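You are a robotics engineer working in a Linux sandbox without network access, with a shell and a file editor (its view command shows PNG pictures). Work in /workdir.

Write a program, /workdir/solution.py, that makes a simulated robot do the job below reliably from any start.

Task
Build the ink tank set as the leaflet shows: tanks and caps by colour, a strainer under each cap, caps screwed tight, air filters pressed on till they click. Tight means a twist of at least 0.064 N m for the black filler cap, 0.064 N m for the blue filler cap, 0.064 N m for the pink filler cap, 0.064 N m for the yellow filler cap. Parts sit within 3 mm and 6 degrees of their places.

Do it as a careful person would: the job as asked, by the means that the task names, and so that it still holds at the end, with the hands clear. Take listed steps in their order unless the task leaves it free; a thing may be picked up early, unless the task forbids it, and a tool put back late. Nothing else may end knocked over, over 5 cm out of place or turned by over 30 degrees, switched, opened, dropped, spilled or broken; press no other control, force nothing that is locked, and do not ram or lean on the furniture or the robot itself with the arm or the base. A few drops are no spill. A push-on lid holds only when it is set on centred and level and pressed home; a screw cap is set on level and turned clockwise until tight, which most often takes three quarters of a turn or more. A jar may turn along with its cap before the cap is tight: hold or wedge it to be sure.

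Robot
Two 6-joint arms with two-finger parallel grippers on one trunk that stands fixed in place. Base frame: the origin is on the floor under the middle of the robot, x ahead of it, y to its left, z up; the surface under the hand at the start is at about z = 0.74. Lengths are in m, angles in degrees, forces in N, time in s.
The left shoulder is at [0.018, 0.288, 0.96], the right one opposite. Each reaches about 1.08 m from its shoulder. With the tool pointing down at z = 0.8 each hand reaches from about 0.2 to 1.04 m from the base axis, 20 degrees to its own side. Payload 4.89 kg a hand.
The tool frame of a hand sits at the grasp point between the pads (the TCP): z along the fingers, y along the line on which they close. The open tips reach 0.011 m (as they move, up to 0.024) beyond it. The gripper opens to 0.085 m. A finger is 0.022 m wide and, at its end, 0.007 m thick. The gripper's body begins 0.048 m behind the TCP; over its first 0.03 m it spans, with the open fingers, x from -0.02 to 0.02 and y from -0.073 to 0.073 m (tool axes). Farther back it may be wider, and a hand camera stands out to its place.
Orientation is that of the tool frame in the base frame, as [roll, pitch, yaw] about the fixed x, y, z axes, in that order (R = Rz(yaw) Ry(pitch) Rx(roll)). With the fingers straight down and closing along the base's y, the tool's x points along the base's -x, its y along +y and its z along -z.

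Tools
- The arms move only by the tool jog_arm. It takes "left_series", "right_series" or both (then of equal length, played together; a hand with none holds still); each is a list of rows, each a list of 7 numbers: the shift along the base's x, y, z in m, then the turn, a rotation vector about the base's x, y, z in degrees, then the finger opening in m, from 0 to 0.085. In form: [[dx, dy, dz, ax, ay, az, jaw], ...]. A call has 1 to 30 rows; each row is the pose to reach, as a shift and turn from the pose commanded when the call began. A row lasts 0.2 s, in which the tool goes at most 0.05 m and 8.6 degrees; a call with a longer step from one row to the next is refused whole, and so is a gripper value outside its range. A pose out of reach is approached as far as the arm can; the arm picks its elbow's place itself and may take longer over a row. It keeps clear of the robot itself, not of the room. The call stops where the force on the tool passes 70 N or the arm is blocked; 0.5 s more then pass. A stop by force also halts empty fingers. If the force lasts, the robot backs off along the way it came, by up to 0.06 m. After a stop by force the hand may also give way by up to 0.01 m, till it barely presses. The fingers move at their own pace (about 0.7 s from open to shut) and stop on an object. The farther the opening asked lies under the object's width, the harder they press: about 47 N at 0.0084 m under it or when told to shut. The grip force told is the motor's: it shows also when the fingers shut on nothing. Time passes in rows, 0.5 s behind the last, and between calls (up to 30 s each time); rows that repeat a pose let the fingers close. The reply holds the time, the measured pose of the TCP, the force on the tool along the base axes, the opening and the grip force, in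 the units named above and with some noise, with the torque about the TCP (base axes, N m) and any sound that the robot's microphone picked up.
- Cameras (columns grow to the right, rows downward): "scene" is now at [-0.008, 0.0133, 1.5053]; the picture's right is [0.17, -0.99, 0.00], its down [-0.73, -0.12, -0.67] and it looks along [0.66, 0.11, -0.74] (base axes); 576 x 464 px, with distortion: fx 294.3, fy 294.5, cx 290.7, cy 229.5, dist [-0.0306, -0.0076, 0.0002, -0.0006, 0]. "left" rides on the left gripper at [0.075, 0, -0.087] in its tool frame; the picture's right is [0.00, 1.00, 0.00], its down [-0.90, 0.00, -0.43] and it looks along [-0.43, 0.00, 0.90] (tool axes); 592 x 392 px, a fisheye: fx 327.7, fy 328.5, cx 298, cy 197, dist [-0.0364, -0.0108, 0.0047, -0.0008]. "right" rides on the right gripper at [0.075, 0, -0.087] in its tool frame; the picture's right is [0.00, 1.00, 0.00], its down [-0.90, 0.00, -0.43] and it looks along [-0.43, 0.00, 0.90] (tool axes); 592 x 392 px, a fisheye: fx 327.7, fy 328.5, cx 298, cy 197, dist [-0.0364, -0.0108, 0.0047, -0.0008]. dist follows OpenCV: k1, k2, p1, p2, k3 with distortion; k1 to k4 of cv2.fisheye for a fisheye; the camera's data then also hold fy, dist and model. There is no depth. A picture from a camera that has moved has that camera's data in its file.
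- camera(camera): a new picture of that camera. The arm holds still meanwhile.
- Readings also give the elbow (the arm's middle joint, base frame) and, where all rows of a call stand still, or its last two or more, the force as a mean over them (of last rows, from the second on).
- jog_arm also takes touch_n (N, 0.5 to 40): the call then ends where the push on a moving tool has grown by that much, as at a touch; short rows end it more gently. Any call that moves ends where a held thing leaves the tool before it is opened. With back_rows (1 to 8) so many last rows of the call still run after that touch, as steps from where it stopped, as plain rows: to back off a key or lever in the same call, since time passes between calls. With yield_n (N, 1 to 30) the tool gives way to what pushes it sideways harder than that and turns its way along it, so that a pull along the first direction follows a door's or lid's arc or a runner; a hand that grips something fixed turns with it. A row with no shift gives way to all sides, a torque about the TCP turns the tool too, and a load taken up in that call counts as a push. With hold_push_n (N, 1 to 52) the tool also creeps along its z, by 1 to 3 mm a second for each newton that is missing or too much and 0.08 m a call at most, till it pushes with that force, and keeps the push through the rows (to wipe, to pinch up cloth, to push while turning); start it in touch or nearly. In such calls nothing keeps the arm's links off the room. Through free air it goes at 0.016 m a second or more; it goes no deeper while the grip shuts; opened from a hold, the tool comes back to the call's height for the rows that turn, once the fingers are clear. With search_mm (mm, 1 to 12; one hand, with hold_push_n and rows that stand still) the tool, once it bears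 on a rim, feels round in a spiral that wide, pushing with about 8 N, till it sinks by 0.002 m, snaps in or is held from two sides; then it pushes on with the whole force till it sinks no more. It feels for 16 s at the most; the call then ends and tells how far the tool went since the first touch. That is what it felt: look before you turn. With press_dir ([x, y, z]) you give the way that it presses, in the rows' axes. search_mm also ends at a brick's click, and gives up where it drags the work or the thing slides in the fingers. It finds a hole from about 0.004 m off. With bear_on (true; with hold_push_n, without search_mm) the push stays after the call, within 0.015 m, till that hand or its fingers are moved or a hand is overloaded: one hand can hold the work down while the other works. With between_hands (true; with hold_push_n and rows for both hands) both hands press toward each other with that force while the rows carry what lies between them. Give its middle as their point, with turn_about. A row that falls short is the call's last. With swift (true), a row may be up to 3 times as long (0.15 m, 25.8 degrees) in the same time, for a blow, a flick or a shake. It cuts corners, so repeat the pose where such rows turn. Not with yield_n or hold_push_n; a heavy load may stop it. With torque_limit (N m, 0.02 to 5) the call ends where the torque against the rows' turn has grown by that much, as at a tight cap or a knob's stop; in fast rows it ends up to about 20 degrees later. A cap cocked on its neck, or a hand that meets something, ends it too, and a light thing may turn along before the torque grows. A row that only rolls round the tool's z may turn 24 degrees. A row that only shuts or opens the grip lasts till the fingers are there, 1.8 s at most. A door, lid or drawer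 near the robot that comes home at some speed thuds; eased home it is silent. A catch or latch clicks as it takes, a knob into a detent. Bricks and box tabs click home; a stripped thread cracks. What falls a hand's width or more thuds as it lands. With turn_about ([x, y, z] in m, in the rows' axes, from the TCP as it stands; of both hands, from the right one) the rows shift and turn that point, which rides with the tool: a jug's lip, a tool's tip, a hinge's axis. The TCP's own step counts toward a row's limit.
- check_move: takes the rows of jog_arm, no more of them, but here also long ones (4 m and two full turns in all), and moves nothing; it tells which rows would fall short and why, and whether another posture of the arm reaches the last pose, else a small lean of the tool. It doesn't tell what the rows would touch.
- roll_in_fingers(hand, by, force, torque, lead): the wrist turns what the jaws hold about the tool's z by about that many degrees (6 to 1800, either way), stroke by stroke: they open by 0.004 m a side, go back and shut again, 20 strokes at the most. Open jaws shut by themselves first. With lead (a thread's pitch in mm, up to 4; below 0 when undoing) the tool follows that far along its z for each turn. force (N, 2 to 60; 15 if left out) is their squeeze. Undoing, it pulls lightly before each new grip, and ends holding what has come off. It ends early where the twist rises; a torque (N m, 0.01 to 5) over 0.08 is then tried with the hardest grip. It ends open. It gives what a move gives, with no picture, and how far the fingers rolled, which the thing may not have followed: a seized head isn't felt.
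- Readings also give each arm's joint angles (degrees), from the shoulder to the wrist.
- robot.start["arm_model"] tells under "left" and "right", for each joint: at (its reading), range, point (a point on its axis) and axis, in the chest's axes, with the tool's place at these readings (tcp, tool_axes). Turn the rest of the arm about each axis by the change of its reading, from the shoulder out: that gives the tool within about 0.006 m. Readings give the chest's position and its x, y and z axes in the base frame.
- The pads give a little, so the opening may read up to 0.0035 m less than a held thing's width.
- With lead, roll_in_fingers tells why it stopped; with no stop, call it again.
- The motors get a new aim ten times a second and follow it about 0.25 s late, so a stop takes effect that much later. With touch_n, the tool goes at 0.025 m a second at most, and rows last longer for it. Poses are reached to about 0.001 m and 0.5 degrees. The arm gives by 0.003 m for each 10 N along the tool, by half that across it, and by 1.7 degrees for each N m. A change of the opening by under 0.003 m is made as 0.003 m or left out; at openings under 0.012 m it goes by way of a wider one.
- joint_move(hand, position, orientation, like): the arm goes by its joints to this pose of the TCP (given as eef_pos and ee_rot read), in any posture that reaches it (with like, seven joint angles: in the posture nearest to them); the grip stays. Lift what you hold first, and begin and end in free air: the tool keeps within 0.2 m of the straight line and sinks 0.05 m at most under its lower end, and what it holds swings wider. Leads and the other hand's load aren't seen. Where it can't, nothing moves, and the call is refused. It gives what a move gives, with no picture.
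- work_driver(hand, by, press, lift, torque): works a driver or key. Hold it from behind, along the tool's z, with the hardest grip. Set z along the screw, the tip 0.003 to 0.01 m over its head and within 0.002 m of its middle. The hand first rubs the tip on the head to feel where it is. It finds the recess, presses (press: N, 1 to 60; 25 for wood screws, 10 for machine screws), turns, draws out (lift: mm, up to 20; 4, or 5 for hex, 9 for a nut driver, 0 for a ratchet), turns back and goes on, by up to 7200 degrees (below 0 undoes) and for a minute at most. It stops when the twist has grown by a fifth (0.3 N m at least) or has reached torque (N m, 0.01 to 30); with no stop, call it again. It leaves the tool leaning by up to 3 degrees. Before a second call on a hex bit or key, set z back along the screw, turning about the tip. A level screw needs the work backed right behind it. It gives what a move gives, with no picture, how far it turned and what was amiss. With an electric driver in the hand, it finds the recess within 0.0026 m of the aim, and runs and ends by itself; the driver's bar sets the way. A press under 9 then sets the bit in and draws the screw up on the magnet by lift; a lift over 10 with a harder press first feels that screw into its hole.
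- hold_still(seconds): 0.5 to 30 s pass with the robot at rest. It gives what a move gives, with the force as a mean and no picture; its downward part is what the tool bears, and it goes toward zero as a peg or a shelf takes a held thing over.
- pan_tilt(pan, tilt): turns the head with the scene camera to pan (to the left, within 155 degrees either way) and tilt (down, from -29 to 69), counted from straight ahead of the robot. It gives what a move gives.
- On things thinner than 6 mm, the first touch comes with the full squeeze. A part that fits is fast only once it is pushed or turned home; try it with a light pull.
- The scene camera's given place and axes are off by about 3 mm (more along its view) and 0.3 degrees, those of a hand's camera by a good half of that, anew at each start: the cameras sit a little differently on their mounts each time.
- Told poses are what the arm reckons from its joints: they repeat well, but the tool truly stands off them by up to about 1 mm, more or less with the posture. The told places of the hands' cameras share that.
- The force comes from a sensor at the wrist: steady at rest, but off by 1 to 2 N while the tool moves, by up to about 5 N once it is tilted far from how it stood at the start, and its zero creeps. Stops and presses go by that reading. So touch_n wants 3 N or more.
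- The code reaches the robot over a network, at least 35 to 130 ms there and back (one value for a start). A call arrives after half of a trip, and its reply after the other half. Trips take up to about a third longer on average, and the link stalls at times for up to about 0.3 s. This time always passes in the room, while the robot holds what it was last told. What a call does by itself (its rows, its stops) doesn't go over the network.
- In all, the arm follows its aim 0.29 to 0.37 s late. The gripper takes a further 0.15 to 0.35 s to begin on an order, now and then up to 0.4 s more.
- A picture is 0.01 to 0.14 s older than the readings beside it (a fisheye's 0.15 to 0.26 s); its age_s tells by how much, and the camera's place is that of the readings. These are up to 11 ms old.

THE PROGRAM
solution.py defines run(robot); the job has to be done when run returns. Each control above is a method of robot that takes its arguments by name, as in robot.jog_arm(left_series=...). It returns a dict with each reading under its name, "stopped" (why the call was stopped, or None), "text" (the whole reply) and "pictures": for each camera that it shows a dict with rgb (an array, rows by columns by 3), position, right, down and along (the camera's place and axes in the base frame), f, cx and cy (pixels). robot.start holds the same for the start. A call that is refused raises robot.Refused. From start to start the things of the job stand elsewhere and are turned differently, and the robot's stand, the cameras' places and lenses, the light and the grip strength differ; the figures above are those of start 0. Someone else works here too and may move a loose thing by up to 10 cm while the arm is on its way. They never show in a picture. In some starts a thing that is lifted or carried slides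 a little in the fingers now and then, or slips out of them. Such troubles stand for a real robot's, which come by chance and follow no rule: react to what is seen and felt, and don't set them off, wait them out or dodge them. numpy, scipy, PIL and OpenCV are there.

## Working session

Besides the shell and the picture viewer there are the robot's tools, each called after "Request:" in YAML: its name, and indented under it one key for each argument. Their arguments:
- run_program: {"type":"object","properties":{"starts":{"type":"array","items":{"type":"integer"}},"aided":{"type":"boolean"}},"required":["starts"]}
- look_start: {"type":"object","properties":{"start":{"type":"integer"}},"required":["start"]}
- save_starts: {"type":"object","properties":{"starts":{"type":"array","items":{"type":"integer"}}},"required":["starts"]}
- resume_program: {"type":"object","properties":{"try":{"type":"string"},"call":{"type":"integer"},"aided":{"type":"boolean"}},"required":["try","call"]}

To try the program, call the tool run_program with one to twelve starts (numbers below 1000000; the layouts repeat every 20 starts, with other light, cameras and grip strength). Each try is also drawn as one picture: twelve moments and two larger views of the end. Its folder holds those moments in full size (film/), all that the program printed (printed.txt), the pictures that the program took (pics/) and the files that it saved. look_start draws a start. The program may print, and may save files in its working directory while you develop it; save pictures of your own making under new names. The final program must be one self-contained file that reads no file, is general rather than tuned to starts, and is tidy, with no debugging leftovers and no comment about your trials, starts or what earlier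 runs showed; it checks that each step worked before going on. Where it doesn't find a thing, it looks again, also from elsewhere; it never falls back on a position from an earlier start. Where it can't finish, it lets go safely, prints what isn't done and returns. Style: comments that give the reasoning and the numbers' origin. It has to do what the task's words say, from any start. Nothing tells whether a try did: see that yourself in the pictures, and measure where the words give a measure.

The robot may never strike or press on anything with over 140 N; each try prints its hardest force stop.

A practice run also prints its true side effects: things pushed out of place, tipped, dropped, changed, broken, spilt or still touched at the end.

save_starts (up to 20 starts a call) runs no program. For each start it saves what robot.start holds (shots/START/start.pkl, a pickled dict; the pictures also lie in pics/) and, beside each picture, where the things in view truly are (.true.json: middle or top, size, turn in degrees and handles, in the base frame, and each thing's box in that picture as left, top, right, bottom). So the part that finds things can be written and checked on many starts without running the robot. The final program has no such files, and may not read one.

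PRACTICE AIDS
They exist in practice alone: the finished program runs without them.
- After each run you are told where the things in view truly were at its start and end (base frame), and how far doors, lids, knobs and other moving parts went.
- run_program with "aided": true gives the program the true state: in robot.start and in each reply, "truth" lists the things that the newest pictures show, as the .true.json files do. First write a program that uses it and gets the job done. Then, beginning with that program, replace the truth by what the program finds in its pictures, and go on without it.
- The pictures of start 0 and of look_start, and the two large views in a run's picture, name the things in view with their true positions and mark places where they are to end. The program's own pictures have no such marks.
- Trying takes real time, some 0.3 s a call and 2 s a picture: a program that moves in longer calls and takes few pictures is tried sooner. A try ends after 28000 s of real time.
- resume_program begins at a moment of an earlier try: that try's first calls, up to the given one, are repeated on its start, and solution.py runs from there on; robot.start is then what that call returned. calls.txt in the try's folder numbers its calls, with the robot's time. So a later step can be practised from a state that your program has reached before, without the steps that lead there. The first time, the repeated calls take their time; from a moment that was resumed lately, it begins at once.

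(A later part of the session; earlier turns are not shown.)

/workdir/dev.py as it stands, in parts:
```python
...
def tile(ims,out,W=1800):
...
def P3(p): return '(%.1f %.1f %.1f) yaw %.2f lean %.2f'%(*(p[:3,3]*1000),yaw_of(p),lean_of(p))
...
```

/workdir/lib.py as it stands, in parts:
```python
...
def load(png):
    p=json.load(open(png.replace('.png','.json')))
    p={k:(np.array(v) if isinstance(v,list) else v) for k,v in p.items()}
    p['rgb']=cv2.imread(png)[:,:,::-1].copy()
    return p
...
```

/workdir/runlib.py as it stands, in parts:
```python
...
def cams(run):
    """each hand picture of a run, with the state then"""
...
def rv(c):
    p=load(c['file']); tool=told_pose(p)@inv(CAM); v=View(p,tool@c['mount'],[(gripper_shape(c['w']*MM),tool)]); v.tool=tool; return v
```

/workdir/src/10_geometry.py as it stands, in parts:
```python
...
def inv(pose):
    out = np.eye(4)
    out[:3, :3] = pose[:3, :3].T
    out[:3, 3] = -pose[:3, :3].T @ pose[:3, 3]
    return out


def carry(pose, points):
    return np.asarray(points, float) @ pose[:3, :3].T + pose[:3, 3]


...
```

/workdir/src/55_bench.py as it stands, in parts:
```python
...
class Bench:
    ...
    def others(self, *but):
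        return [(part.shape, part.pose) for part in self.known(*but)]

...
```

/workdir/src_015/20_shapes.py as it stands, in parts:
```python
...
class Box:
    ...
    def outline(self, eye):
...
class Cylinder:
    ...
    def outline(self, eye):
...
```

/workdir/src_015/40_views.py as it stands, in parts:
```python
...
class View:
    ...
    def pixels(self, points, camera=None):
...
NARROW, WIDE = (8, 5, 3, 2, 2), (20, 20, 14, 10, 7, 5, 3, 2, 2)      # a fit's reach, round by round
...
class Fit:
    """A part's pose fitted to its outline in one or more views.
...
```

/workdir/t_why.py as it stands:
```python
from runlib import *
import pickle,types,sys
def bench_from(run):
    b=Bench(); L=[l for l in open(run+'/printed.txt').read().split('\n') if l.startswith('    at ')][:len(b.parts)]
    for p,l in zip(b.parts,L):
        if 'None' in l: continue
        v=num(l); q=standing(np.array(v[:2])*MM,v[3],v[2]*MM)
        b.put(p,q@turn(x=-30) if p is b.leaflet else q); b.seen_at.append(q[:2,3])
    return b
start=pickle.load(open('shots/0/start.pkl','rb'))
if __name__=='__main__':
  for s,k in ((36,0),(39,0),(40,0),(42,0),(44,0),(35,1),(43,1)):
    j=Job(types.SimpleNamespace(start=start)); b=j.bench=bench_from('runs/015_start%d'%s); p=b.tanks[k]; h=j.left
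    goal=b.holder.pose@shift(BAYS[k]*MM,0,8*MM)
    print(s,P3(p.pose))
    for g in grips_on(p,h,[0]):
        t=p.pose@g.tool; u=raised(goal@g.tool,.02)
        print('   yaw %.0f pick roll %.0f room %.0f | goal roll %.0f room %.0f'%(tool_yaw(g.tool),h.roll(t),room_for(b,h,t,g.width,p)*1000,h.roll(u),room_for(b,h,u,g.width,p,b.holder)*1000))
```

View /workdir/runs/018_start48/pics/262_left.png

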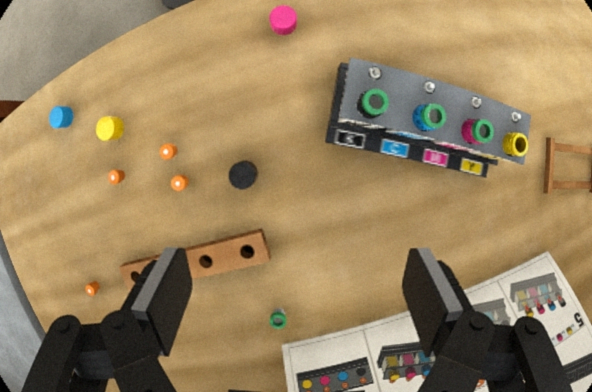

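```bash
cd /workdir && cat t_leaf.py; cat runlib.py; cat src/40_views.py
```

```text
from dev import *
import time
ims=[]
def wire(v,part,pose,im,col):
    for s in part.shape:
        if isinstance(s,Mark): continue
        P=s.outline(carry(inv(pose),v.eye))[0]
        for p in v.pixels(carry(pose,P)): cv2.circle(im,tuple(int(round(c)) for c in p),1,col,-1)
if __name__=='__main__':
  for s in range(20,30):
    F=sorted(glob.glob(f'runs/010_start{s}/pics/0[0-9][0-9]_*.png'))[3:]
    vs=[lv(f) for f in F]; sc=vs[2]; leaf=make_leaflet(); t0=time.time()
    r=search(sc,leaf); print(s,[(round(a,2),P3(p)) for a,b,p in r],time.time()-t0)
    rack=make_rack(); rr=search(vs[6],rack); print('   rack',[(round(a,2),P3(p)) for a,b,p in rr], [ (t['centre'],t['yaw']) for t in []])
    for v in (sc,vs[4],vs[6]):
        im=v.rgb.clip(0,255).astype(np.uint8)[:,:,::-1].copy()
        if r: wire(v,leaf,r[0][2],im,(0,0,255))
        if rr: wire(v,rack,rr[0][2],im,(0,255,0))
        ims.append(cv2.resize(im[:392,:576],None,fx=0.55,fy=0.55,interpolation=cv2.INTER_AREA))
  tile(ims,'v/m.png',1920)
from dev import *
import re
def num(s): return [float(x) for x in re.findall(r'-?\d+\.?\d*(?:e-?\d+)?',s)]
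def H4(s):
    v=num(s); p=turn(*v[3:6])@DOWN; p[:3,3]=np.array(v[:3])*MM; return p
def mkpart(name):
    w=name.split()
    return make_plate() if 'plate' in name else make_filter() if 'filter' in name else make_strainer() if 'strainer' in name else make_cap(w[0]) if 'cap' in name else make_tank(w[0])
def cams(run):
    """each hand picture of a run, with the state then"""
    L=open(f'{run}/printed.txt').read().split('\n'); files=[f for f in sorted(glob.glob(f'{run}/pics/*.png'),key=lambda f:int(f.split('/')[-1].split('_')[0])) if not f.split('/')[-1].startswith('000') and 'scene' not in f]
    out=[]; part=None; w=85; mounts={}; ref=held=None; h='l'
    for i,l in enumerate(L):
        m=re.match(r">> (pick|insert|inspect) \[(.*)\]",l)
        if m: part=[x for x in re.findall(r"'([^']*)'",m[2]) if x and x not in('left','right')][0]
        m=re.search(r' w([\d.]+)/',l)
        if m: w=float(m[1])
        if l.startswith('    mount'): M=np.eye(4); M[:3]=np.reshape(num(l),(3,4)); mounts[h]=M
        if l.startswith('    held'): held,ref=[H4(x) for x in l.split('ref')]
        if ' cam ' in l:
            fits=[]; j=i+1; h=l.split()[1]
            while j<len(L) and L[j].startswith(('    fit','    SLIDE')): fits.append(L[j]); j+=1
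            out.append(dict(n=int(l.split()[0][1:]),hand=h,who=l.split()[3],file=files[len(out)],fits=fits,part=part,w=w,line=i+1,mount=mounts.get(h,CAM),ref=ref,held=held,loaded=any('fit_in_fingers' in f for f in fits)))
    for a,b in zip(out,out[1:]):
        if a['loaded'] and 'pick' in a['who']: a['ref'],a['held']=b['ref'],b['held']
    return out
def rv(c):
    p=load(c['file']); tool=told_pose(p)@inv(CAM); v=View(p,tool@c['mount'],[(gripper_shape(c['w']*MM),tool)]); v.tool=tool; return v


# ---------------------------------------------------------------- pictures

WOOD = np.array([195.0, 155.0, 100.0], np.float32)    # every picture is scaled to this table colour


def table_colour(rgb):
    """The table fills much of every picture, so it serves as the white balance card."""
    r, g, b = (rgb[::4, ::4].reshape(-1, 3) + 1).T
    tan = (r > 70) & (np.abs(g / r - 0.79) < 0.1) & (np.abs(b / r - 0.52) < 0.16)
    return np.median(np.stack([r, g, b], 1)[tan], 0) if tan.mean() > 0.03 else WOOD


def colour_shares(rgb):
    """How well (0 to 1) each pixel has each colour. The limits lie between the table's ratios
    (green / red 0.79, blue / red 0.51) and the parts', as they show in light and shade."""
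    def rising(value, low, high):
        return np.clip((value - low) / (high - low), 0, 1)

    r, g, b = np.moveaxis(rgb + 4, -1, 0)
    top = np.maximum(np.maximum(r, g), b)
    neutral = rising(np.minimum(np.minimum(r, g), b) / top, 0.60, 0.70)
    lit = rising(top, 45, 65)
    shares = {
        "yellow": rising(b / g, 0.56, 0.44) * rising(g / r, 0.66, 0.73) * rising(g / r, 1.12, 1.02)
        * rising(top, 90, 120),
        "orange": rising(g / r, 0.73, 0.67) * rising(b / g, 0.9, 0.78) * rising(top, 80, 110),
        "pink": rising(g / r, 0.68, 0.56) * rising(b / g, 0.9, 1.1) * lit,
        "blue": rising(b / r, 1.25, 1.6) * rising(b / g, 0.9, 1.05) * lit,
        "green": rising(g / r, 1.0, 1.15) * rising(b / g, 0.92, 0.82) * rising(top, 25, 40),
        "white": neutral * rising(top, 125, 160),
        "grey": rising(b / r, 0.78, 0.88) * rising(b / r, 1.4, 1.25) * rising(g / r, 0.8, 0.88)
        * rising(top, 88, 104) * rising(top, 215, 185),
        "black": np.maximum(neutral * rising(top, 120, 100), rising(top, 72, 55)),
        "table": rising(np.abs(g / r - 0.79), 0.1, 0.06) * rising(np.abs(b / r - 0.5), 0.17, 0.12)
        * rising(top, 70, 90),
    }
    shares["brown"] = rising(g / r, 0.74, 0.70) * rising(b / g, 0.9, 0.78) * lit
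    return shares


def told_pose(picture):
    pose = shift(*picture["position"])
    axes = np.stack([picture["right"], picture["down"], picture["along"]], 1)
    pose[:3, :3] = Rotation.from_matrix(axes).as_matrix()
    return pose


class View:
    """One picture with its camera's pose. `cover` lists the (shape, pose)s of the fingers and
    their load, which hide part of it."""

    def __init__(self, picture, pose, cover=()):
        self.rgb = picture["rgb"].astype(np.float32)
        self.pose = pose
        self.focal = np.array([picture["f"], picture.get("fy", picture["f"])])
        self.centre = np.array([picture["cx"], picture["cy"]])
        self.dist = np.array(picture["dist"], float)
        self.fisheye = picture["model"] == "fisheye"
        self.cover = list(cover)
        self.rgb *= WOOD / table_colour(self.rgb)
        self.colours = colour_shares(cv2.GaussianBlur(self.rgb, (0, 0), 0.7))

    @property
    def eye(self):
        return self.pose[:3, 3]

    def pixels(self, points, camera=None):
        x, y, z = np.moveaxis(carry(inv(self.pose if camera is None else camera), points), -1, 0)
        k = self.dist
        if self.fisheye:
            r = np.maximum(np.hypot(x, y), 1e-9)
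            angle = np.minimum(np.arctan2(r, z), 1.4)
            a2 = angle * angle
            scale = angle * (1 + a2 * (k[0] + a2 * (k[1] + a2 * (k[2] + a2 * k[3])))) / r
            u, v = x * scale, y * scale
        else:
            a, b = (np.clip(c / np.maximum(z, 1e-6), -1.4, 1.4) for c in (x, y))
            r2 = a * a + b * b
            scale = 1 + r2 * (k[0] + r2 * (k[1] + r2 * k[4]))
            u = a * scale + 2 * k[2] * a * b + k[3] * (r2 + 2 * a * a)
            v = b * scale + 2 * k[3] * a * b + k[2] * (r2 + 2 * b * b)
        return np.stack([u, v], -1) * self.focal + self.centre

    def rays(self, pixels):
        matrix = np.eye(3)
        matrix[[0, 1], [0, 1]], matrix[:2, 2] = self.focal, self.centre
        undo = cv2.fisheye.undistortPoints if self.fisheye else cv2.undistortPoints
        flat = undo(np.array(pixels, float).reshape(-1, 1, 2), matrix, self.dist)[:, 0]
        return unit(np.c_[flat, np.ones(len(flat))] @ self.pose[:3, :3].T)

    def on_level(self, pixels, z):
        rays = self.rays(pixels)
        return self.eye + rays * ((z - self.eye[2]) / np.minimum(rays[:, 2:], -1e-3))

    def sample(self, image, pixels):
        grid = np.asarray(pixels, np.float32)
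        grid = grid[None] if grid.ndim == 2 else grid
        out = cv2.remap(image, grid, None, cv2.INTER_LINEAR, borderMode=cv2.BORDER_REPLICATE)
        return out[0] if np.ndim(pixels) == 2 else out

    def shows(self, points, others=()):
        """Which points are in the picture and not behind the fingers or the (shape, pose)s."""
        pixels = self.pixels(points)
        size = np.array(self.rgb.shape[1::-1])
        seen = ((pixels > 4) & (pixels < size - 5)).all(-1)
        if self.fisheye:
            seen &= norm(pixels - self.centre) < 0.98 * self.focal[0]   # its corners are black
        for shape, pose in [*others, *self.cover]:
            eye = carry(inv(pose), self.eye)
            sight = carry(inv(pose), points) - eye
            seen &= first_hit(shape, eye, unit(sight))[0] > norm(sight) - 0.3 * MM
        return seen


# The mix of red, green and blue in which each colour stands out above all that lies round it.
STANDS_OUT = {
    "black": (-0.45, -0.45, -0.1), "white": (-0.15, 0.15, 1.0), "label": (0.33, 0.34, 0.33),
    "grey": (-0.8, 0.0, 1.0), "yellow": (0.3, 0.6, -1.0), "pink": (0.7, -1.0, 0.3),
    "blue": (-1.0, 0.2, 0.8), "green": (-1.0, 1.0, 0.0), "orange": (1.0, -0.7, -0.5),
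    "mesh": (-0.8, 0.0, 1.0), "paper": (-0.15, 0.15, 1.0), "brown": (0.6, -1.0, -0.2),
}


def expected_edges(view, shape, pose, others=()):
    """The outline points of a part that should show in the view: in the part's frame, in
    pixels, their outward normals in the picture, and their colour mixes."""
    eye = carry(inv(pose), view.eye)
    drawn = [k for k, piece in enumerate(shape) if piece.edge in STANDS_OUT]
    outlines = [shape[k].outline(eye) for k in drawn]
    owner = np.repeat(drawn, [len(outline[0]) for outline in outlines])
    points, tangents, outward = joined(outlines)
    across = unit(np.cross(tangents, points - eye))
    across *= np.sign((across * outward).sum(1))[:, None]
    colours = np.array([piece.colour for piece in shape] + [""])
    flat = np.array([piece.flat for piece in shape])[owner]
    keep = view.shows(carry(pose, points), others)
    # A mark has to be in sight on both sides of its rim. A solid has to be the first thing met
    # just inside its outline, with nothing nearer or of its own colour just outside.
    for side in (-1, 1):
        sight = points + side * MM * np.where(flat[:, None], 0.8 * outward, 0.6 * across) - eye
        distance, met = first_hit(shape, eye, unit(sight))
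        solid = met == owner if side < 0 else (
            (colours[met] != colours[owner]) & (distance > norm(sight) - 2 * MM))
        keep &= np.where(flat, distance > norm(sight) - 0.3 * MM, solid)
    mixes = np.array([STANDS_OUT.get(piece.edge, (0, 0, 0)) for piece in shape])[owner[keep]]
    points, tangents, across = points[keep], tangents[keep], across[keep]
    pixels = view.pixels(carry(pose, points))
    along = view.pixels(carry(pose, points + 0.1 * MM * tangents)) - pixels
    normals = unit(along[:, ::-1] * [1, -1])
    out = view.pixels(carry(pose, points + 0.1 * MM * across)) - pixels
    return points, pixels, normals * np.sign((normals * out).sum(1))[:, None], mixes


def find_edges(view, pixels, normals, mixes, reach):
    """Along each normal, within `reach` pixels: where the colour falls off most steeply, and
    by how much (grey levels over two pixels)."""
    if not len(pixels):
        return np.zeros(0), np.zeros(0)
    steps = np.arange(-2 * reach - 3, 2 * reach + 4) / 2
    line = pixels[:, None] + steps[:, None] * normals[:, None]
    beside = normals[:, None, ::-1] * [1, -1]
    rgb = sum(view.sample(view.rgb, line + k * beside) for k in (-1, 0, 1)) / 3
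    profile = np.einsum("nsc,nc->ns", rgb, mixes)
    fall, steps = profile[:, :-4] - profile[:, 4:], steps[2:-2]
    middle = fall[:, 1:-1]
    peaks = np.where((middle >= fall[:, :-2]) & (middle >= fall[:, 2:]), middle, 0)
    best = (peaks * (1 - 0.4 * (steps[1:-1] / reach) ** 2)).argmax(1)      # the nearer the better
    rows = np.arange(len(best))
    a, b, c = (fall[rows, best + k] for k in range(3))
    fraction = np.clip((a - c) / np.minimum(2 * (a - 2 * b + c), -1e-6), -0.5, 0.5)
    return steps[best + 1] + fraction / 2, peaks[rows, best]


EDGE_CONTRAST = 10     # grey levels; wood grain and picture noise stay below this
EDGE_NOISE = 1.5       # pixels; counted generously, since neighbouring points err together
NARROW, WIDE = (8, 5, 3, 2, 2), (20, 20, 14, 10, 7, 5, 3, 2, 2)      # a fit's reach, round by round


def edge_share(view, shape, pose, others=()):
    """The share of a part's outline that lies on an edge in the picture, whatever its colours."""
    _, pixels, normals, _ = expected_edges(view, shape, pose, others)
    if not len(pixels):
        return 0.0
    inner, outer = (view.sample(view.rgb, pixels + side * normals) for side in (-1.5, 1.5))
    offsets, strength = find_edges(view, pixels, normals, unit(inner - outer), 2)
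    return np.mean((strength > EDGE_CONTRAST) & (np.abs(offsets) < 1))


class Fit:
    """A part's pose fitted to its outline in one or more views.

    `freedom` is how far it may be from the first guess, along and about its own axes (mm and
    degrees). With `mount_freedom` the camera's mounting is fitted along with it. `score` is the
    share of the outline that was found within a pixel of its place."""

    def __init__(self, views, shape, pose, freedom, reaches=NARROW, others=(),
                 mount_freedom=(0,) * 6):
        spread = np.array([*freedom, *mount_freedom], float)
        free = np.flatnonzero(spread)
        state = np.zeros(12)
        cameras = [view.pose for view in views]

        def misses(state, matches):
            moved = nudged(pose, state[:6])
            return np.concatenate([
                ((view.pixels(carry(moved, points), nudged(camera, state[6:])) - found)
                 * normals).sum(1)
                for view, camera, (points, found, normals) in zip(views, cameras, matches)])

        self.score, self.count = 0.0, 0
        for reach in reaches:
            matches, strengths = [], []
            for view in views:
                points, pixels, normals, mixes = expected_edges(
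                    view, shape, nudged(pose, state[:6]), others)
                offsets, strength = find_edges(view, pixels, normals, mixes, reach)
                matches.append((points, pixels + offsets[:, None] * normals, normals))
                strengths.append(strength)
            trust = np.clip(np.concatenate(strengths) / EDGE_CONTRAST - 1, 0, 1)
            if trust.sum() < 8:
                self.score = 0.0
                break
            miss = misses(state, matches)
            slope = np.stack([(misses(state + 0.01 * np.eye(12)[k], matches) - miss) / 0.01
                              for k in free], 1) * spread[free]
            for width in (reach, reach / 2, reach / 4, reach / 4):      # ever stricter on strays
                weight = trust / (1 + (miss / width) ** 2) ** 2 / EDGE_NOISE ** 2
                step = -np.linalg.solve(slope.T @ (slope * weight[:, None]) + np.eye(len(free)),
                                        slope.T @ (miss * weight) + state[free] / spread[free])
                state[free] += step * spread[free]
                miss = miss + slope @ step
            for view, camera in zip(views, cameras):
                view.pose = nudged(camera, state[6:])
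            self.count = len(miss)
            self.score = float(np.mean((trust > 0) & (np.abs(miss) < 1.0)))
        self.pose, self.step = nudged(pose, state[:6]), state[:6]
        self.mount = nudged(np.eye(4), state[6:])
```

```bash
cd /workdir && cat src/50_search.py; cat t_survey.py; ls shots; ls shots/0 shots/0/pics; python3 -c "
import json
d=json.load(open('shots/8/pics/000_scene.true.json'))
print(type(d));
for t in (d if isinstance(d,list) else d.get('things',d)): print(str(t)[:260])
"
```

```text
# ---------------------------------------------------------------- finding a part in a picture

WORKPLACE = np.array([[0.25, -0.65], [1.25, 0.95]])       # x, y bounds of the table, with room


def free_pixels(view, others, level):
    """The share of each pixel that sees down to that level, past the fingers and known things."""
    height, width = view.rgb.shape[:2]
    pixels = np.stack(np.meshgrid(np.arange(0.5, width, 2), np.arange(0.5, height, 2)), -1)
    spots = view.on_level(pixels.reshape(-1, 2), level)
    free = view.shows(spots, others) & in_workplace(spots, 0.2)
    return cv2.resize(free.reshape(pixels.shape[:2]).astype(np.float32), (width, height))


def in_workplace(spots, margin=0.0):
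    return ((spots[:, :2] > WORKPLACE[0] - margin) & (spots[:, :2] < WORKPLACE[1] + margin)).all(1)


class Matcher:
    """Compares a part, painted in its colours, with the picture round one pixel."""

    SIZE, SLACK = 26, 9      # the painted patch's radius and how far it is slid, in cells

    def __init__(self, view, part, pixel, free, floor):
        self.view, self.part, self.pixel, self.floor = view, part, pixel, floor
        distance = norm(view.on_level([pixel], floor + part.anchor[2])[0] - view.eye)
        radius = norm(part.corners - part.anchor).max() * view.focal[0] / distance
        self.cell = (1.15 * radius + 4) / self.SIZE
        steps = np.arange(-self.SIZE - self.SLACK, self.SIZE + self.SLACK + 1) * self.cell
        grid = pixel + np.stack(np.meshgrid(steps, steps), -1)
        inner = grid[self.SLACK:-self.SLACK, self.SLACK:-self.SLACK]
        self.rays = view.rays(inner.reshape(-1, 2)).reshape(*inner.shape[:2], 3)
        self.free = view.sample(free, grid)
        self.names = np.array([piece.colour or "any" for piece in part.shape] + [""])
        self.shares = {}
        for colour in set(self.names) & {"paper", *view.colours}:
            image = view.colours["white" if colour == "paper" else colour]
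            image = cv2.blur(image, (max(1, round(self.cell)),) * 2)
            self.shares[colour] = view.sample(image, grid) * self.free

    def placed(self, rest, yaw, pixel):
        pose = standing((0, 0), yaw, self.floor) @ rest
        anchor = carry(pose, self.part.anchor)
        return shift(*(self.view.on_level([pixel], anchor[2])[0] - anchor)) @ pose

    def match(self, rest, yaw):
        """The best overlap (0 to 1) of each colour's painted and seen area, and its pixel."""
        def summed(image, mask):
            return np.maximum(cv2.matchTemplate(image, mask.astype(np.float32), cv2.TM_CCORR), 0)

        pose = self.placed(rest, yaw, self.pixel)
        met = first_hit(self.part.shape, carry(inv(pose), self.view.eye), self.rays @ pose[:3, :3])[1]
        painted = self.names[met]
        halo = ndimage.binary_dilation(met >= 0, iterations=5) & (painted != "any")
        total = weights = telling = 1e-6
        for colour, share in self.shares.items():
            own = painted == colour
            if own.sum() > 3:
                area = summed(self.free, own)
                overlap = summed(share, own) / (area + summed(share, halo & ~own) + 1)
                total, weights = total + overlap * np.sqrt(area), weights + np.sqrt(area)
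                if colour == self.part.colour or colour == "paper":
                    telling = overlap
        in_view = summed(self.free, met >= 0) / max((met >= 0).sum(), 1)
        score = np.sqrt(telling * total / np.maximum(weights, 1)) * np.minimum(in_view / 0.75, 1)
        row, column = np.unravel_index(score.argmax(), score.shape)
        return score[row, column], self.pixel + (np.array([column, row]) - self.SLACK) * self.cell


def colour_patches(view, part, free, floor, near):
    """The middles of the patches that have the part's colour and aren't far too small for it."""
    least = {"holder": 2500, "plate": 2000, "rack": 1000, "leaflet": 10000}.get(part.kind, 60)  # mm2
    mask = (view.colours[part.colour] * free > 0.5).astype(np.uint8)
    if least > 100:
        mask = cv2.morphologyEx(mask, cv2.MORPH_OPEN, np.ones((3, 3), np.uint8))
    _, _, stats, middles = cv2.connectedComponentsWithStats(mask)
    if len(middles) < 2:
        return []
    spots = view.on_level(middles[1:], floor + part.anchor[2])
    areas = stats[1:, cv2.CC_STAT_AREA] * (norm(spots - view.eye) / view.focal[0] / MM) ** 2
    good = (areas > least) & in_workplace(spots)
    if near is not None:
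        good &= norm(spots[:, :2] - near[:2]) < 0.2
    return middles[1:][good][np.argsort(-areas[good])][:12]


def search(view, part, others, rests, floor, near):
    """Where the part may be in the view: a list of (quality, pose). The quality is the overlap
    of the colours times the share of the outline that was found."""
    # A strainer's head may stand over the rack, which must not mask it.
    free = free_pixels(view, others, floor + (COLLAR + 1 if part.kind == "strainer" else 1) * MM)
    is_long = norm(part.corners[:, :2]).max() > 0.05
    found = []
    for pixel in colour_patches(view, part, free, floor, near):
        matcher = Matcher(view, part, pixel, free, floor)
        for rest in rests:
            spins = part.is_round and abs(rest[2, 2]) > 0.99
            trials = sorted(((*matcher.match(rest, yaw), yaw)
                             for yaw in ([0] if spins else range(0, 360, 15))), key=lambda t: -t[0])
            # The colours tell a short thing's turn only roughly, and a long thing looks much alike
            # from both ends: the outline has to decide.
            turned = [t for t in trials if abs(wrap(t[2] - trials[0][2])) > 150]
            for overlap, spot, yaw in trials[:1] + turned[:1] if is_long else trials[:6]:
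                if overlap < max(0.3, 0.75 * trials[0][0]):
                    continue
                for step in (6, 3, 1.5) if is_long else (0,):
                    closer = Matcher(view, part, spot, free, floor)
                    overlap, spot, yaw = max(((*closer.match(rest, other), other)
                                              for other in {yaw - step, yaw, yaw + step}),
                                             key=lambda t: t[0])
                pose = closer.placed(rest, yaw, spot)
                fit = Fit([view], part.shape, pose, resting_freedom(part, pose), (5, 3, 2, 2), others)
                found.append((float(overlap) * fit.score, fit.pose))
    return found


def resting_freedom(part, pose):
    """A resting part may be off along the table and about the vertical, and hardly otherwise."""
    vertical = np.abs(pose[2, :3]) > 0.8
    freedom = np.r_[np.where(vertical, 0.3, 6.0), np.where(vertical, 6.0, 0.3)]
    if part.is_round:
        freedom[5] = 0
    return freedom
from dev import *
import time,sys,os
def tname(p): return {'holder':'tank holder','plate':'tank cover plate','strainer':'ink strainer','filter':'air filter'}.get(p.kind) or p.name.replace('tank','ink tank').replace('cap','filler cap')
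def tpose(t):
    return standing(t['centre'][:2],t['yaw'])
def truth(s):
    S={}
    for f in glob.glob(f'shots/{s%20}/pics/*.true.json'):
        for t in json.load(open(f))['things']: S[(t['name'],tuple(t['centre']))]=t
    return list(S.values())
def report(b,T):
    out=[]
    for p in b.parts:
        tt=[tpose(t) for t in T if t['name']==tname(p)]
        if p.pose is None: out.append(p.name+' MISSING'); continue
        if not tt: continue
        if lean_of(p.pose)>10: out.append(p.name+' LYING')
        t=min(tt,key=lambda t:norm(t[:2,3]-p.pose[:2,3])); e=norm(t[:2,3]-p.pose[:2,3])*1000; ey=0 if p.is_round else wrap(yaw_of(t)-yaw_of(p.pose))
        if (e>(15 if p.kind=='holder' else 7) or abs(ey)>4) and not(p.is_round and e>20): out.append(f'{p.name} off {e:.1f} {ey:.1f}')
    for t in T:
        if not any(p.pose is not None and norm(p.pose[:2,3]-tpose(t)[:2,3])<0.015 for p in b.parts): out.append('unseen '+t['name']+str(t['centre']))
    return out
def survey_views(run):
    F=sorted(glob.glob(f'{run}/pics/0[0-9][0-9]_*.png'))[3:10]
    return [lv(f) for f in F]
if __name__=='__main__':
  for run in sys.argv[1:]:
    s=int(run.split('start')[1]); vs=survey_views(run); b=Bench(); t0=time.time(); b.locate(vs,fallen=bool(os.environ.get('FALLEN')))
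    print(s,'%.1fs'%(time.time()-t0),report(b,truth(s)),flush=True)
0
1
10
11
12
13
14
15
16
17
18
19
2
3
4
5
6
7
8
9
shots/0:
pics
start.pkl

shots/0/pics:
000_left.json
000_left.png
000_left.true.json
000_right.json
000_right.png
000_right.true.json
000_scene.json
000_scene.png
000_scene.true.json
<class 'dict'>
{'name': 'tank holder', 'centre': [0.747, 0.236, 0.754], 'size': [0.209, 0.087, 0.028], 'yaw': 63.0, 'tilt': 0, 'foot_top_z': [0.74, 0.768], 'box': [242, 205, 304, 247]}
{'name': 'black ink tank', 'centre': [0.604, 0.484, 0.786], 'size': [0.036, 0.056, 0.092], 'yaw': 20.0, 'tilt': 0, 'foot_top_z': [0.74, 0.832], 'box': [175, 223, 198, 250]}
{'name': 'ink strainer', 'centre': [0.923, 0.01, 0.752], 'size': [0.02, 0.02, 0.025], 'yaw': -139.0, 'tilt': 0, 'foot_top_z': [0.74, 0.765], 'box': [340, 196, 345, 204]}
{'name': 'blue ink tank', 'centre': [0.601, 0.276, 0.786], 'size': [0.036, 0.056, 0.092], 'yaw': -132.0, 'tilt': 0, 'foot_top_z': [0.74, 0.832], 'box': [236, 235, 259, 264]}
{'name': 'ink strainer', 'centre': [0.827, -0.048, 0.753], 'size': [0.02, 0.02, 0.025], 'yaw': -92.0, 'tilt': 0, 'foot_top_z': [0.741, 0.766], 'box': [354, 215, 360, 221]}
{'name': 'pink ink tank', 'centre': [0.72, 0.608, 0.786], 'size': [0.036, 0.056, 0.092], 'yaw': 149.0, 'tilt': 0, 'foot_top_z': [0.74, 0.832], 'box': [156, 195, 179, 223]}
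{'name': 'ink strainer', 'centre': [0.773, -0.12, 0.752], 'size': [0.02, 0.02, 0.025], 'yaw': 115.0, 'tilt': 0, 'foot_top_z': [0.74, 0.765], 'box': [374, 229, 381, 237]}
{'name': 'yellow ink tank', 'centre': [0.749, 0.43, 0.786], 'size': [0.036, 0.056, 0.092], 'yaw': -169.0, 'tilt': 0, 'foot_top_z': [0.74, 0.832], 'box': [208, 197, 229, 222]}
{'name': 'ink strainer', 'centre': [0.915, -0.145, 0.752], 'size': [0.02, 0.02, 0.025], 'yaw': 22.0, 'tilt': 0, 'foot_top_z': [0.74, 0.765], 'box': [382, 203, 388, 211]}
{'name': 'tank cover plate', 'centre': [0.868, 0.494, 0.754], 'size': [0.204, 0.055, 0.005], 'yaw': -106.0, 'tilt': 0, 'foot_top_z': [0.752, 0.757], 'box': [189, 181, 241, 206]}
{'name': 'black filler cap', 'centre': [0.745, 0.028, 0.752], 'size': [0.029, 0.029, 0.025], 'yaw': -91.0, 'tilt': 0, 'foot_top_z': [0.74, 0.765], 'box': [327, 228, 336, 239]}
{'name': 'air filter', 'centre': [0.731, -0.046, 0.75], 'size': [0.018, 0.018, 0.02], 'yaw': 113.0, 'tilt': 0, 'foot_top_z': [0.74, 0.76], 'box': [351, 237, 356, 244]}
{'name': 'blue filler cap', 'centre': [0.588, -0.194, 0.752], 'size': [0.029, 0.029, 0.025], 'yaw': -11.0, 'tilt': 0, 'foot_top_z': [0.74, 0.765], 'box': [395, 275, 407, 288]}
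{'name': 'air filter', 'centre': [0.693, -0.048, 0.75], 'size': [0.018, 0.018, 0.02], 'yaw': -18.0, 'tilt': 0, 'foot_top_z': [0.74, 0.76], 'box': [351, 244, 356, 252]}
{'name': 'pink filler cap', 'centre': [0.593, 0.12, 0.752], 'size': [0.029, 0.029, 0.025], 'yaw': 125.0, 'tilt': 0, 'foot_top_z': [0.74, 0.765], 'box': [292, 258, 301, 270]}
{'name': 'air filter', 'centre': [0.696, -0.128, 0.75], 'size': [0.018, 0.018, 0.02], 'yaw': -74.0, 'tilt': 0, 'foot_top_z': [0.74, 0.76], 'box': [375, 248, 382, 255]}
```

```bash
cd /workdir && export OMP_NUM_THREADS=1 OPENBLAS_NUM_THREADS=1 && cat dev.py && cat > t_leaf2.py <<'E'
from t_why import *
ims=[]
def wire(v,part,pose,im,col):
    for s in part.shape:
        P=s.outline(carry(inv(pose),v.eye))[0]
        for p in v.pixels(carry(pose,P)): cv2.circle(im,tuple(int(round(c)) for c in p),1,col,-1)
for run in sys.argv[1:]:
    b=bench_from(run); C=cams(run)[:8]; vs=[rv(c) for c in C]
    leaf=b.leaflet
    f=Fit(vs,leaf.shape,leaf.pose,(15,8,8,2,2,2),WIDE,b.others(leaf))
    print(run,P3(leaf.pose),'%.2f'%f.score,f.count,f.step.round(1),P3(f.pose))
    for v in (vs[2],vs[5],vs[6]):
        im=v.rgb.clip(0,255).astype(np.uint8)[:,:,::-1].copy()
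        wire(v,leaf,leaf.pose,im,(0,0,255)); wire(v,leaf,f.pose,im,(0,200,0)); ims.append(im)
tile(ims[:9],'v/m.png',1800)
E
python3 t_leaf2.py runs/018_start48 runs/018_start46 runs/018_start47 runs/018_start49 runs/018_start5[0-3] runs/015_start3[4-9]
```

```text
import glob, json, numpy as np, cv2
for f in sorted(glob.glob('/workdir/src/*.py')): exec(compile(open(f).read(),f,'exec'))
from lib import load
CAM=np.eye(4); _a=np.radians(25.46); CAM[:3,:3]=np.array([[0,1,0],[-np.cos(_a),0,-np.sin(_a)],[-np.sin(_a),0,np.cos(_a)]]).T; CAM[:3,3]=[0.075,0,-0.087]
def lv(png,mount=None,opening=0.085):
    p=load(png); v=View(p,told_pose(p) if mount is None else told_pose(p)@mount); v.told=told_pose(p)
    if v.fisheye: v.tool=v.told@inv(CAM); v.cover=[(gripper_shape(opening),v.tool)]
    return v
def draw(v,items,scale=4,crop=True,pad=14,gamma=1.0,others=()):
    im=cv2.resize((255*(np.clip(v.rgb,0,255)[:,:,::-1]/255)**gamma).astype(np.uint8),None,fx=scale,fy=scale,interpolation=cv2.INTER_CUBIC); A=[]
    for shape,pose in items:
        P,px,n,mix=expected_edges(v,shape,pose,others); o,s=find_edges(v,px,n,mix,2); A.append(px)
        for p,oo,ss in zip(px,o,s):
            cv2.circle(im,tuple(int(round(c)) for c in (p+0.5)*scale-0.5),1,(0,255,0) if abs(oo)<1 and ss>EDGE_CONTRAST else (0,0,255),-1)
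    if crop and len(np.concatenate(A)):
        A=np.concatenate(A); lo=np.maximum((A.min(0)-pad)*scale,0).astype(int); hi=((A.max(0)+pad)*scale).astype(int)
        im=im[lo[1]:hi[1],lo[0]:hi[0]]
    return im
def tile(ims,out,W=1800):
    rows=[];cur=[];w=0
    for i in ims:
        if w+i.shape[1]>W and cur: rows.append(cur);cur=[];w=0
        cur.append(i[:,:W]);w+=i.shape[1]
    rows.append(cur); H=[max(i.shape[0] for i in r) for r in rows]
    M=np.zeros((sum(H),max(sum(i.shape[1] for i in r) for r in rows),3),np.uint8);y=0
    for r,h in zip(rows,H):
        x=0
        for i in r: M[y:y+i.shape[0],x:x+i.shape[1]]=i;x+=i.shape[1]
        y+=h
    cv2.imwrite(out,M)
def P3(p): return '(%.1f %.1f %.1f) yaw %.2f lean %.2f'%(*(p[:3,3]*1000),yaw_of(p),lean_of(p))
np.set_printoptions(precision=2,suppress=True,linewidth=160)
def plane(v,pose,w,h,res=0.2,st=10):
    """picture of the plane z=0 of pose, x in w, y in h (mm)"""
    xs=np.arange(w[0],w[1],res); ys=np.arange(h[1],h[0],-res)
    P=carry(pose,np.stack(np.broadcast_arrays(xs[None,:],ys[:,None],0.0),-1)*MM)
    im=cv2.remap(v.rgb,v.pixels(P).astype(np.float32),None,cv2.INTER_CUBIC).clip(0,255).astype(np.uint8)[:,:,::-1].copy()
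    for x in np.arange(np.ceil(w[0]/st)*st,w[1],st):
        for y in np.arange(np.ceil(h[0]/st)*st,h[1],st):
            cv2.circle(im,(int((x-w[0])/res),int((h[1]-y)/res)),1,(0,0,255) if x and y else(0,255,0),-1)
    return im
runs/018_start48 (945.0 209.4 739.6) yaw -93.30 lean 30.00 0.00 38 [ 0.  14.  27.   0.  -1.7  1.2] (970.6 207.9 756.0) yaw -91.40 lean 30.02
runs/018_start46 (926.6 -31.8 740.3) yaw -78.00 lean 30.00 0.86 142 [ 7.  -9.6  0.9 -0.1 -2.8  2.2] (920.4 -40.3 745.9) yaw -74.68 lean 30.15
runs/018_start47 (839.3 214.8 740.9) yaw -96.50 lean 30.00 0.87 365 [ 4.8  4.  13.6  0.1 -0.8  1.6] (848.9 208.9 750.7) yaw -94.75 lean 29.86
runs/018_start49 (881.2 78.7 739.6) yaw -87.10 lean 30.00 0.98 261 [ 7.9 -3.2  2.8  0.1  0.6 -0.8] (880.3 70.7 743.6) yaw -88.14 lean 29.91
runs/018_start50 (915.9 331.6 740.3) yaw -84.50 lean 30.00 0.98 163 [ 4.6 -6.  -1.6  0.1  3.4 -1.6] (910.4 326.4 741.9) yaw -87.64 lean 30.03
runs/018_start51 (869.3 216.7 741.5) yaw -95.50 lean 30.00 0.74 337 [  1.5 -10.9  -2.1   0.1   1.4  -1.6] (858.8 216.2 745.2) yaw -97.59 lean 29.91
runs/018_start52 (923.4 301.9 740.5) yaw -96.60 lean 30.00 0.98 124 [ 6.9 -2.2  8.2 -0.   0.5  0.1] (924.8 294.8 748.7) yaw -96.79 lean 30.01
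runs/018_start53 (843.6 189.4 736.7) yaw -93.80 lean 30.00 0.97 423 [-3.2 -6.4  5.   1.2  1.2 -1.5] (840.7 192.8 744.2) yaw -95.69 lean 28.83
runs/015_start34 (958.2 231.9 739.6) yaw -94.20 lean 30.00 1.00 37 [-3.  -5.7 -6.5 -0.   1.4 -0.7] (950.2 235.5 736.8) yaw -95.50 lean 30.03
runs/015_start35 (930.2 95.0 740.5) yaw -84.30 lean 30.00 0.97 128 [ 2.3 -1.3  4.8 -0.1  2.7 -5.5] (931.7 92.9 745.3) yaw -90.42 lean 30.05
runs/015_start36 (875.6 46.8 740.6) yaw -94.60 lean 30.00 0.91 310 [ 13.  -10.1   0.5   0.4   0.8  -3.2] (866.1 34.5 746.0) yaw -97.74 lean 29.59
runs/015_start37 (792.3 171.5 739.7) yaw -100.40 lean 30.00 1.00 556 [-10.7   0.9   7.    0.1   0.4  -1.3] (798.4 181.3 745.4) yaw -101.75 lean 29.89
runs/015_start38 (847.7 164.5 740.5) yaw -81.40 lean 30.00 0.62 352 [ 4.5 -2.9  2.  -0.1  0.6 -3.6] (846.9 159.9 743.7) yaw -84.81 lean 30.11
runs/015_start39 (799.8 293.6 734.1) yaw -88.20 lean 30.00 0.92 487 [ 4.1 -6.2  9.   0.1  0.8 -0.7] (799.1 289.5 745.0) yaw -89.19 lean 29.87
```

View /workdir/v/m.png

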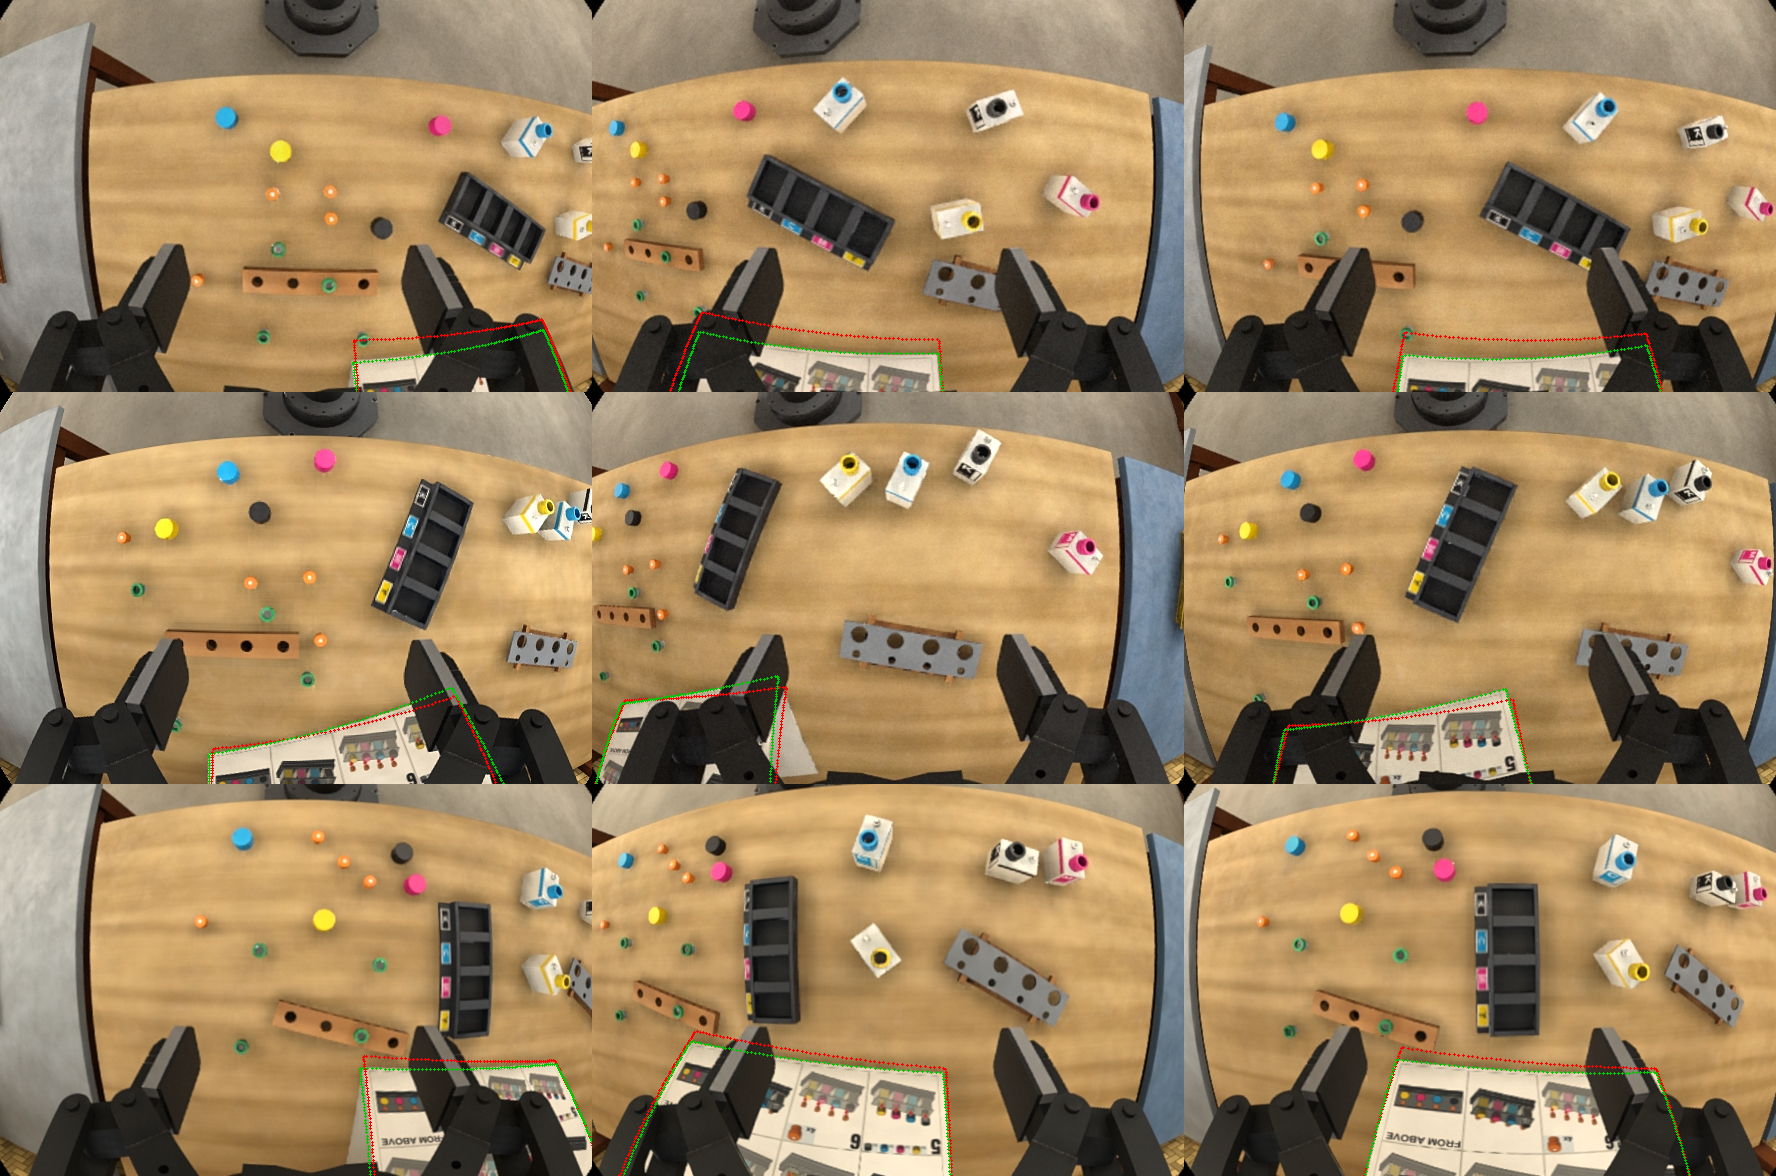

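```bash
cd /workdir && export OMP_NUM_THREADS=1 OPENBLAS_NUM_THREADS=1 && cat > t_leaf2.py <<'E'
from t_why import *
ims=[]
def wire(v,part,pose,im,col):
    for s in part.shape:
        P=s.outline(carry(inv(pose),v.eye))[0]
        for p in v.pixels(carry(pose,P))[::3]: cv2.circle(im,tuple(int(round(c)) for c in p*2+.5),1,col,-1)
for run in sys.argv[1:]:
    b=bench_from(run); C=cams(run)[:8]; vs=[rv(c) for c in C]
    sc=lv(sorted(glob.glob(run+'/pics/*scene.png'))[1]); 
    leaf=b.leaflet
    f=Fit(vs+[sc],leaf.shape,leaf.pose,(20,20,20,3,3,3),WIDE+NARROW,b.others(leaf))
    print(run,P3(leaf.pose),'%.2f'%f.score,f.count,f.step.round(1),P3(f.pose))
    for v in (sc,):
        im=cv2.resize(v.rgb.clip(0,255).astype(np.uint8)[:,:,::-1],None,fx=2,fy=2,interpolation=cv2.INTER_CUBIC)
        wire(v,leaf,leaf.pose,im,(0,0,255)); wire(v,leaf,f.pose,im,(0,200,0)); c=(v.pixels(carry(leaf.pose,[0,0,.15]))*2).astype(int); ims.append(im[max(0,c[1]-150):c[1]+150,max(0,c[0]-220):c[0]+220])
tile(ims[:16],'v/m.png',1800)
E
python3 t_leaf2.py runs/018_start48 runs/018_start46 runs/018_start47 runs/018_start49 runs/018_start5[0-3] runs/015_start3[4-9]
```

```text
runs/018_start48 (945.0 209.4 739.6) yaw -93.30 lean 30.00 0.98 246 [-4.5 27.1 15.8  1.1 -0.7  3.7] (976.5 212.1 739.7) yaw -89.74 lean 28.87
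runs/018_start46 (926.6 -31.8 740.3) yaw -78.00 lean 30.00 0.89 384 [  6.6 -10.5   2.3  -2.2  -2.2   2.6] (920.2 -39.9 747.5) yaw -74.65 lean 32.18
runs/018_start47 (839.3 214.8 740.9) yaw -96.50 lean 30.00 0.70 622 [ 2.9  8.7  9.6  1.3 -2.2 -0.1] (851.2 210.5 744.9) yaw -95.53 lean 28.75
runs/018_start49 (881.2 78.7 739.6) yaw -87.10 lean 30.00 0.83 498 [ 1.2 -3.5  3.2 -0.5 -0.4 -2.2] (879.8 77.5 744.1) yaw -88.80 lean 30.55
runs/018_start50 (915.9 331.6 740.3) yaw -84.50 lean 30.00 0.96 409 [-5.1 -5.1 -1.4  1.4  2.6 -2.9] (910.3 336.2 741.6) yaw -88.26 lean 28.65
runs/018_start51 (869.3 216.7 741.5) yaw -95.50 lean 30.00 0.78 583 [ 1.  -9.6 -3.2  0.9  0.9 -2.1] (859.4 216.6 743.5) yaw -97.79 lean 29.12
runs/018_start52 (923.4 301.9 740.5) yaw -96.60 lean 30.00 0.92 368 [-3.5  5.3  3.5  0.4  0.7  0.3] (930.1 304.6 740.9) yaw -96.70 lean 29.59
runs/018_start53 (843.6 189.4 736.7) yaw -93.80 lean 30.00 0.87 666 [-2.4 -6.3  4.8  0.3  1.2 -1.4] (840.7 192.0 744.0) yaw -95.64 lean 29.74
runs/015_start34 (958.2 231.9 739.6) yaw -94.20 lean 30.00 0.82 287 [-1.4 -9.4 -3.7 -0.   1.2 -1.5] (948.4 234.0 741.1) yaw -96.06 lean 30.05
runs/015_start35 (930.2 95.0 740.5) yaw -84.30 lean 30.00 0.86 377 [-5.5  5.9  1.3  1.4  3.1 -4.8] (935.4 101.1 738.7) yaw -89.98 lean 28.64
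runs/015_start36 (875.6 46.8 740.6) yaw -94.60 lean 30.00 0.73 549 [ 13.1 -10.4   0.9  -0.1   0.9  -3.2] (866.0 34.4 746.6) yaw -97.80 lean 30.14
runs/015_start37 (792.3 171.5 739.7) yaw -100.40 lean 30.00 0.83 803 [-10.6   1.1   6.8   0.1   0.4  -1.4] (798.5 181.2 745.1) yaw -101.76 lean 29.85
runs/015_start38 (847.7 164.5 740.5) yaw -81.40 lean 30.00 0.55 589 [ 3.4 -2.9  2.5 -0.2  0.2 -3.9] (847.0 161.0 744.1) yaw -84.86 lean 30.16
runs/015_start39 (799.8 293.6 734.1) yaw -88.20 lean 30.00 0.74 739 [ 3.5 -4.6  7.4  1.1  0.4 -1. ] (799.7 290.0 742.8) yaw -89.22 lean 28.90
```

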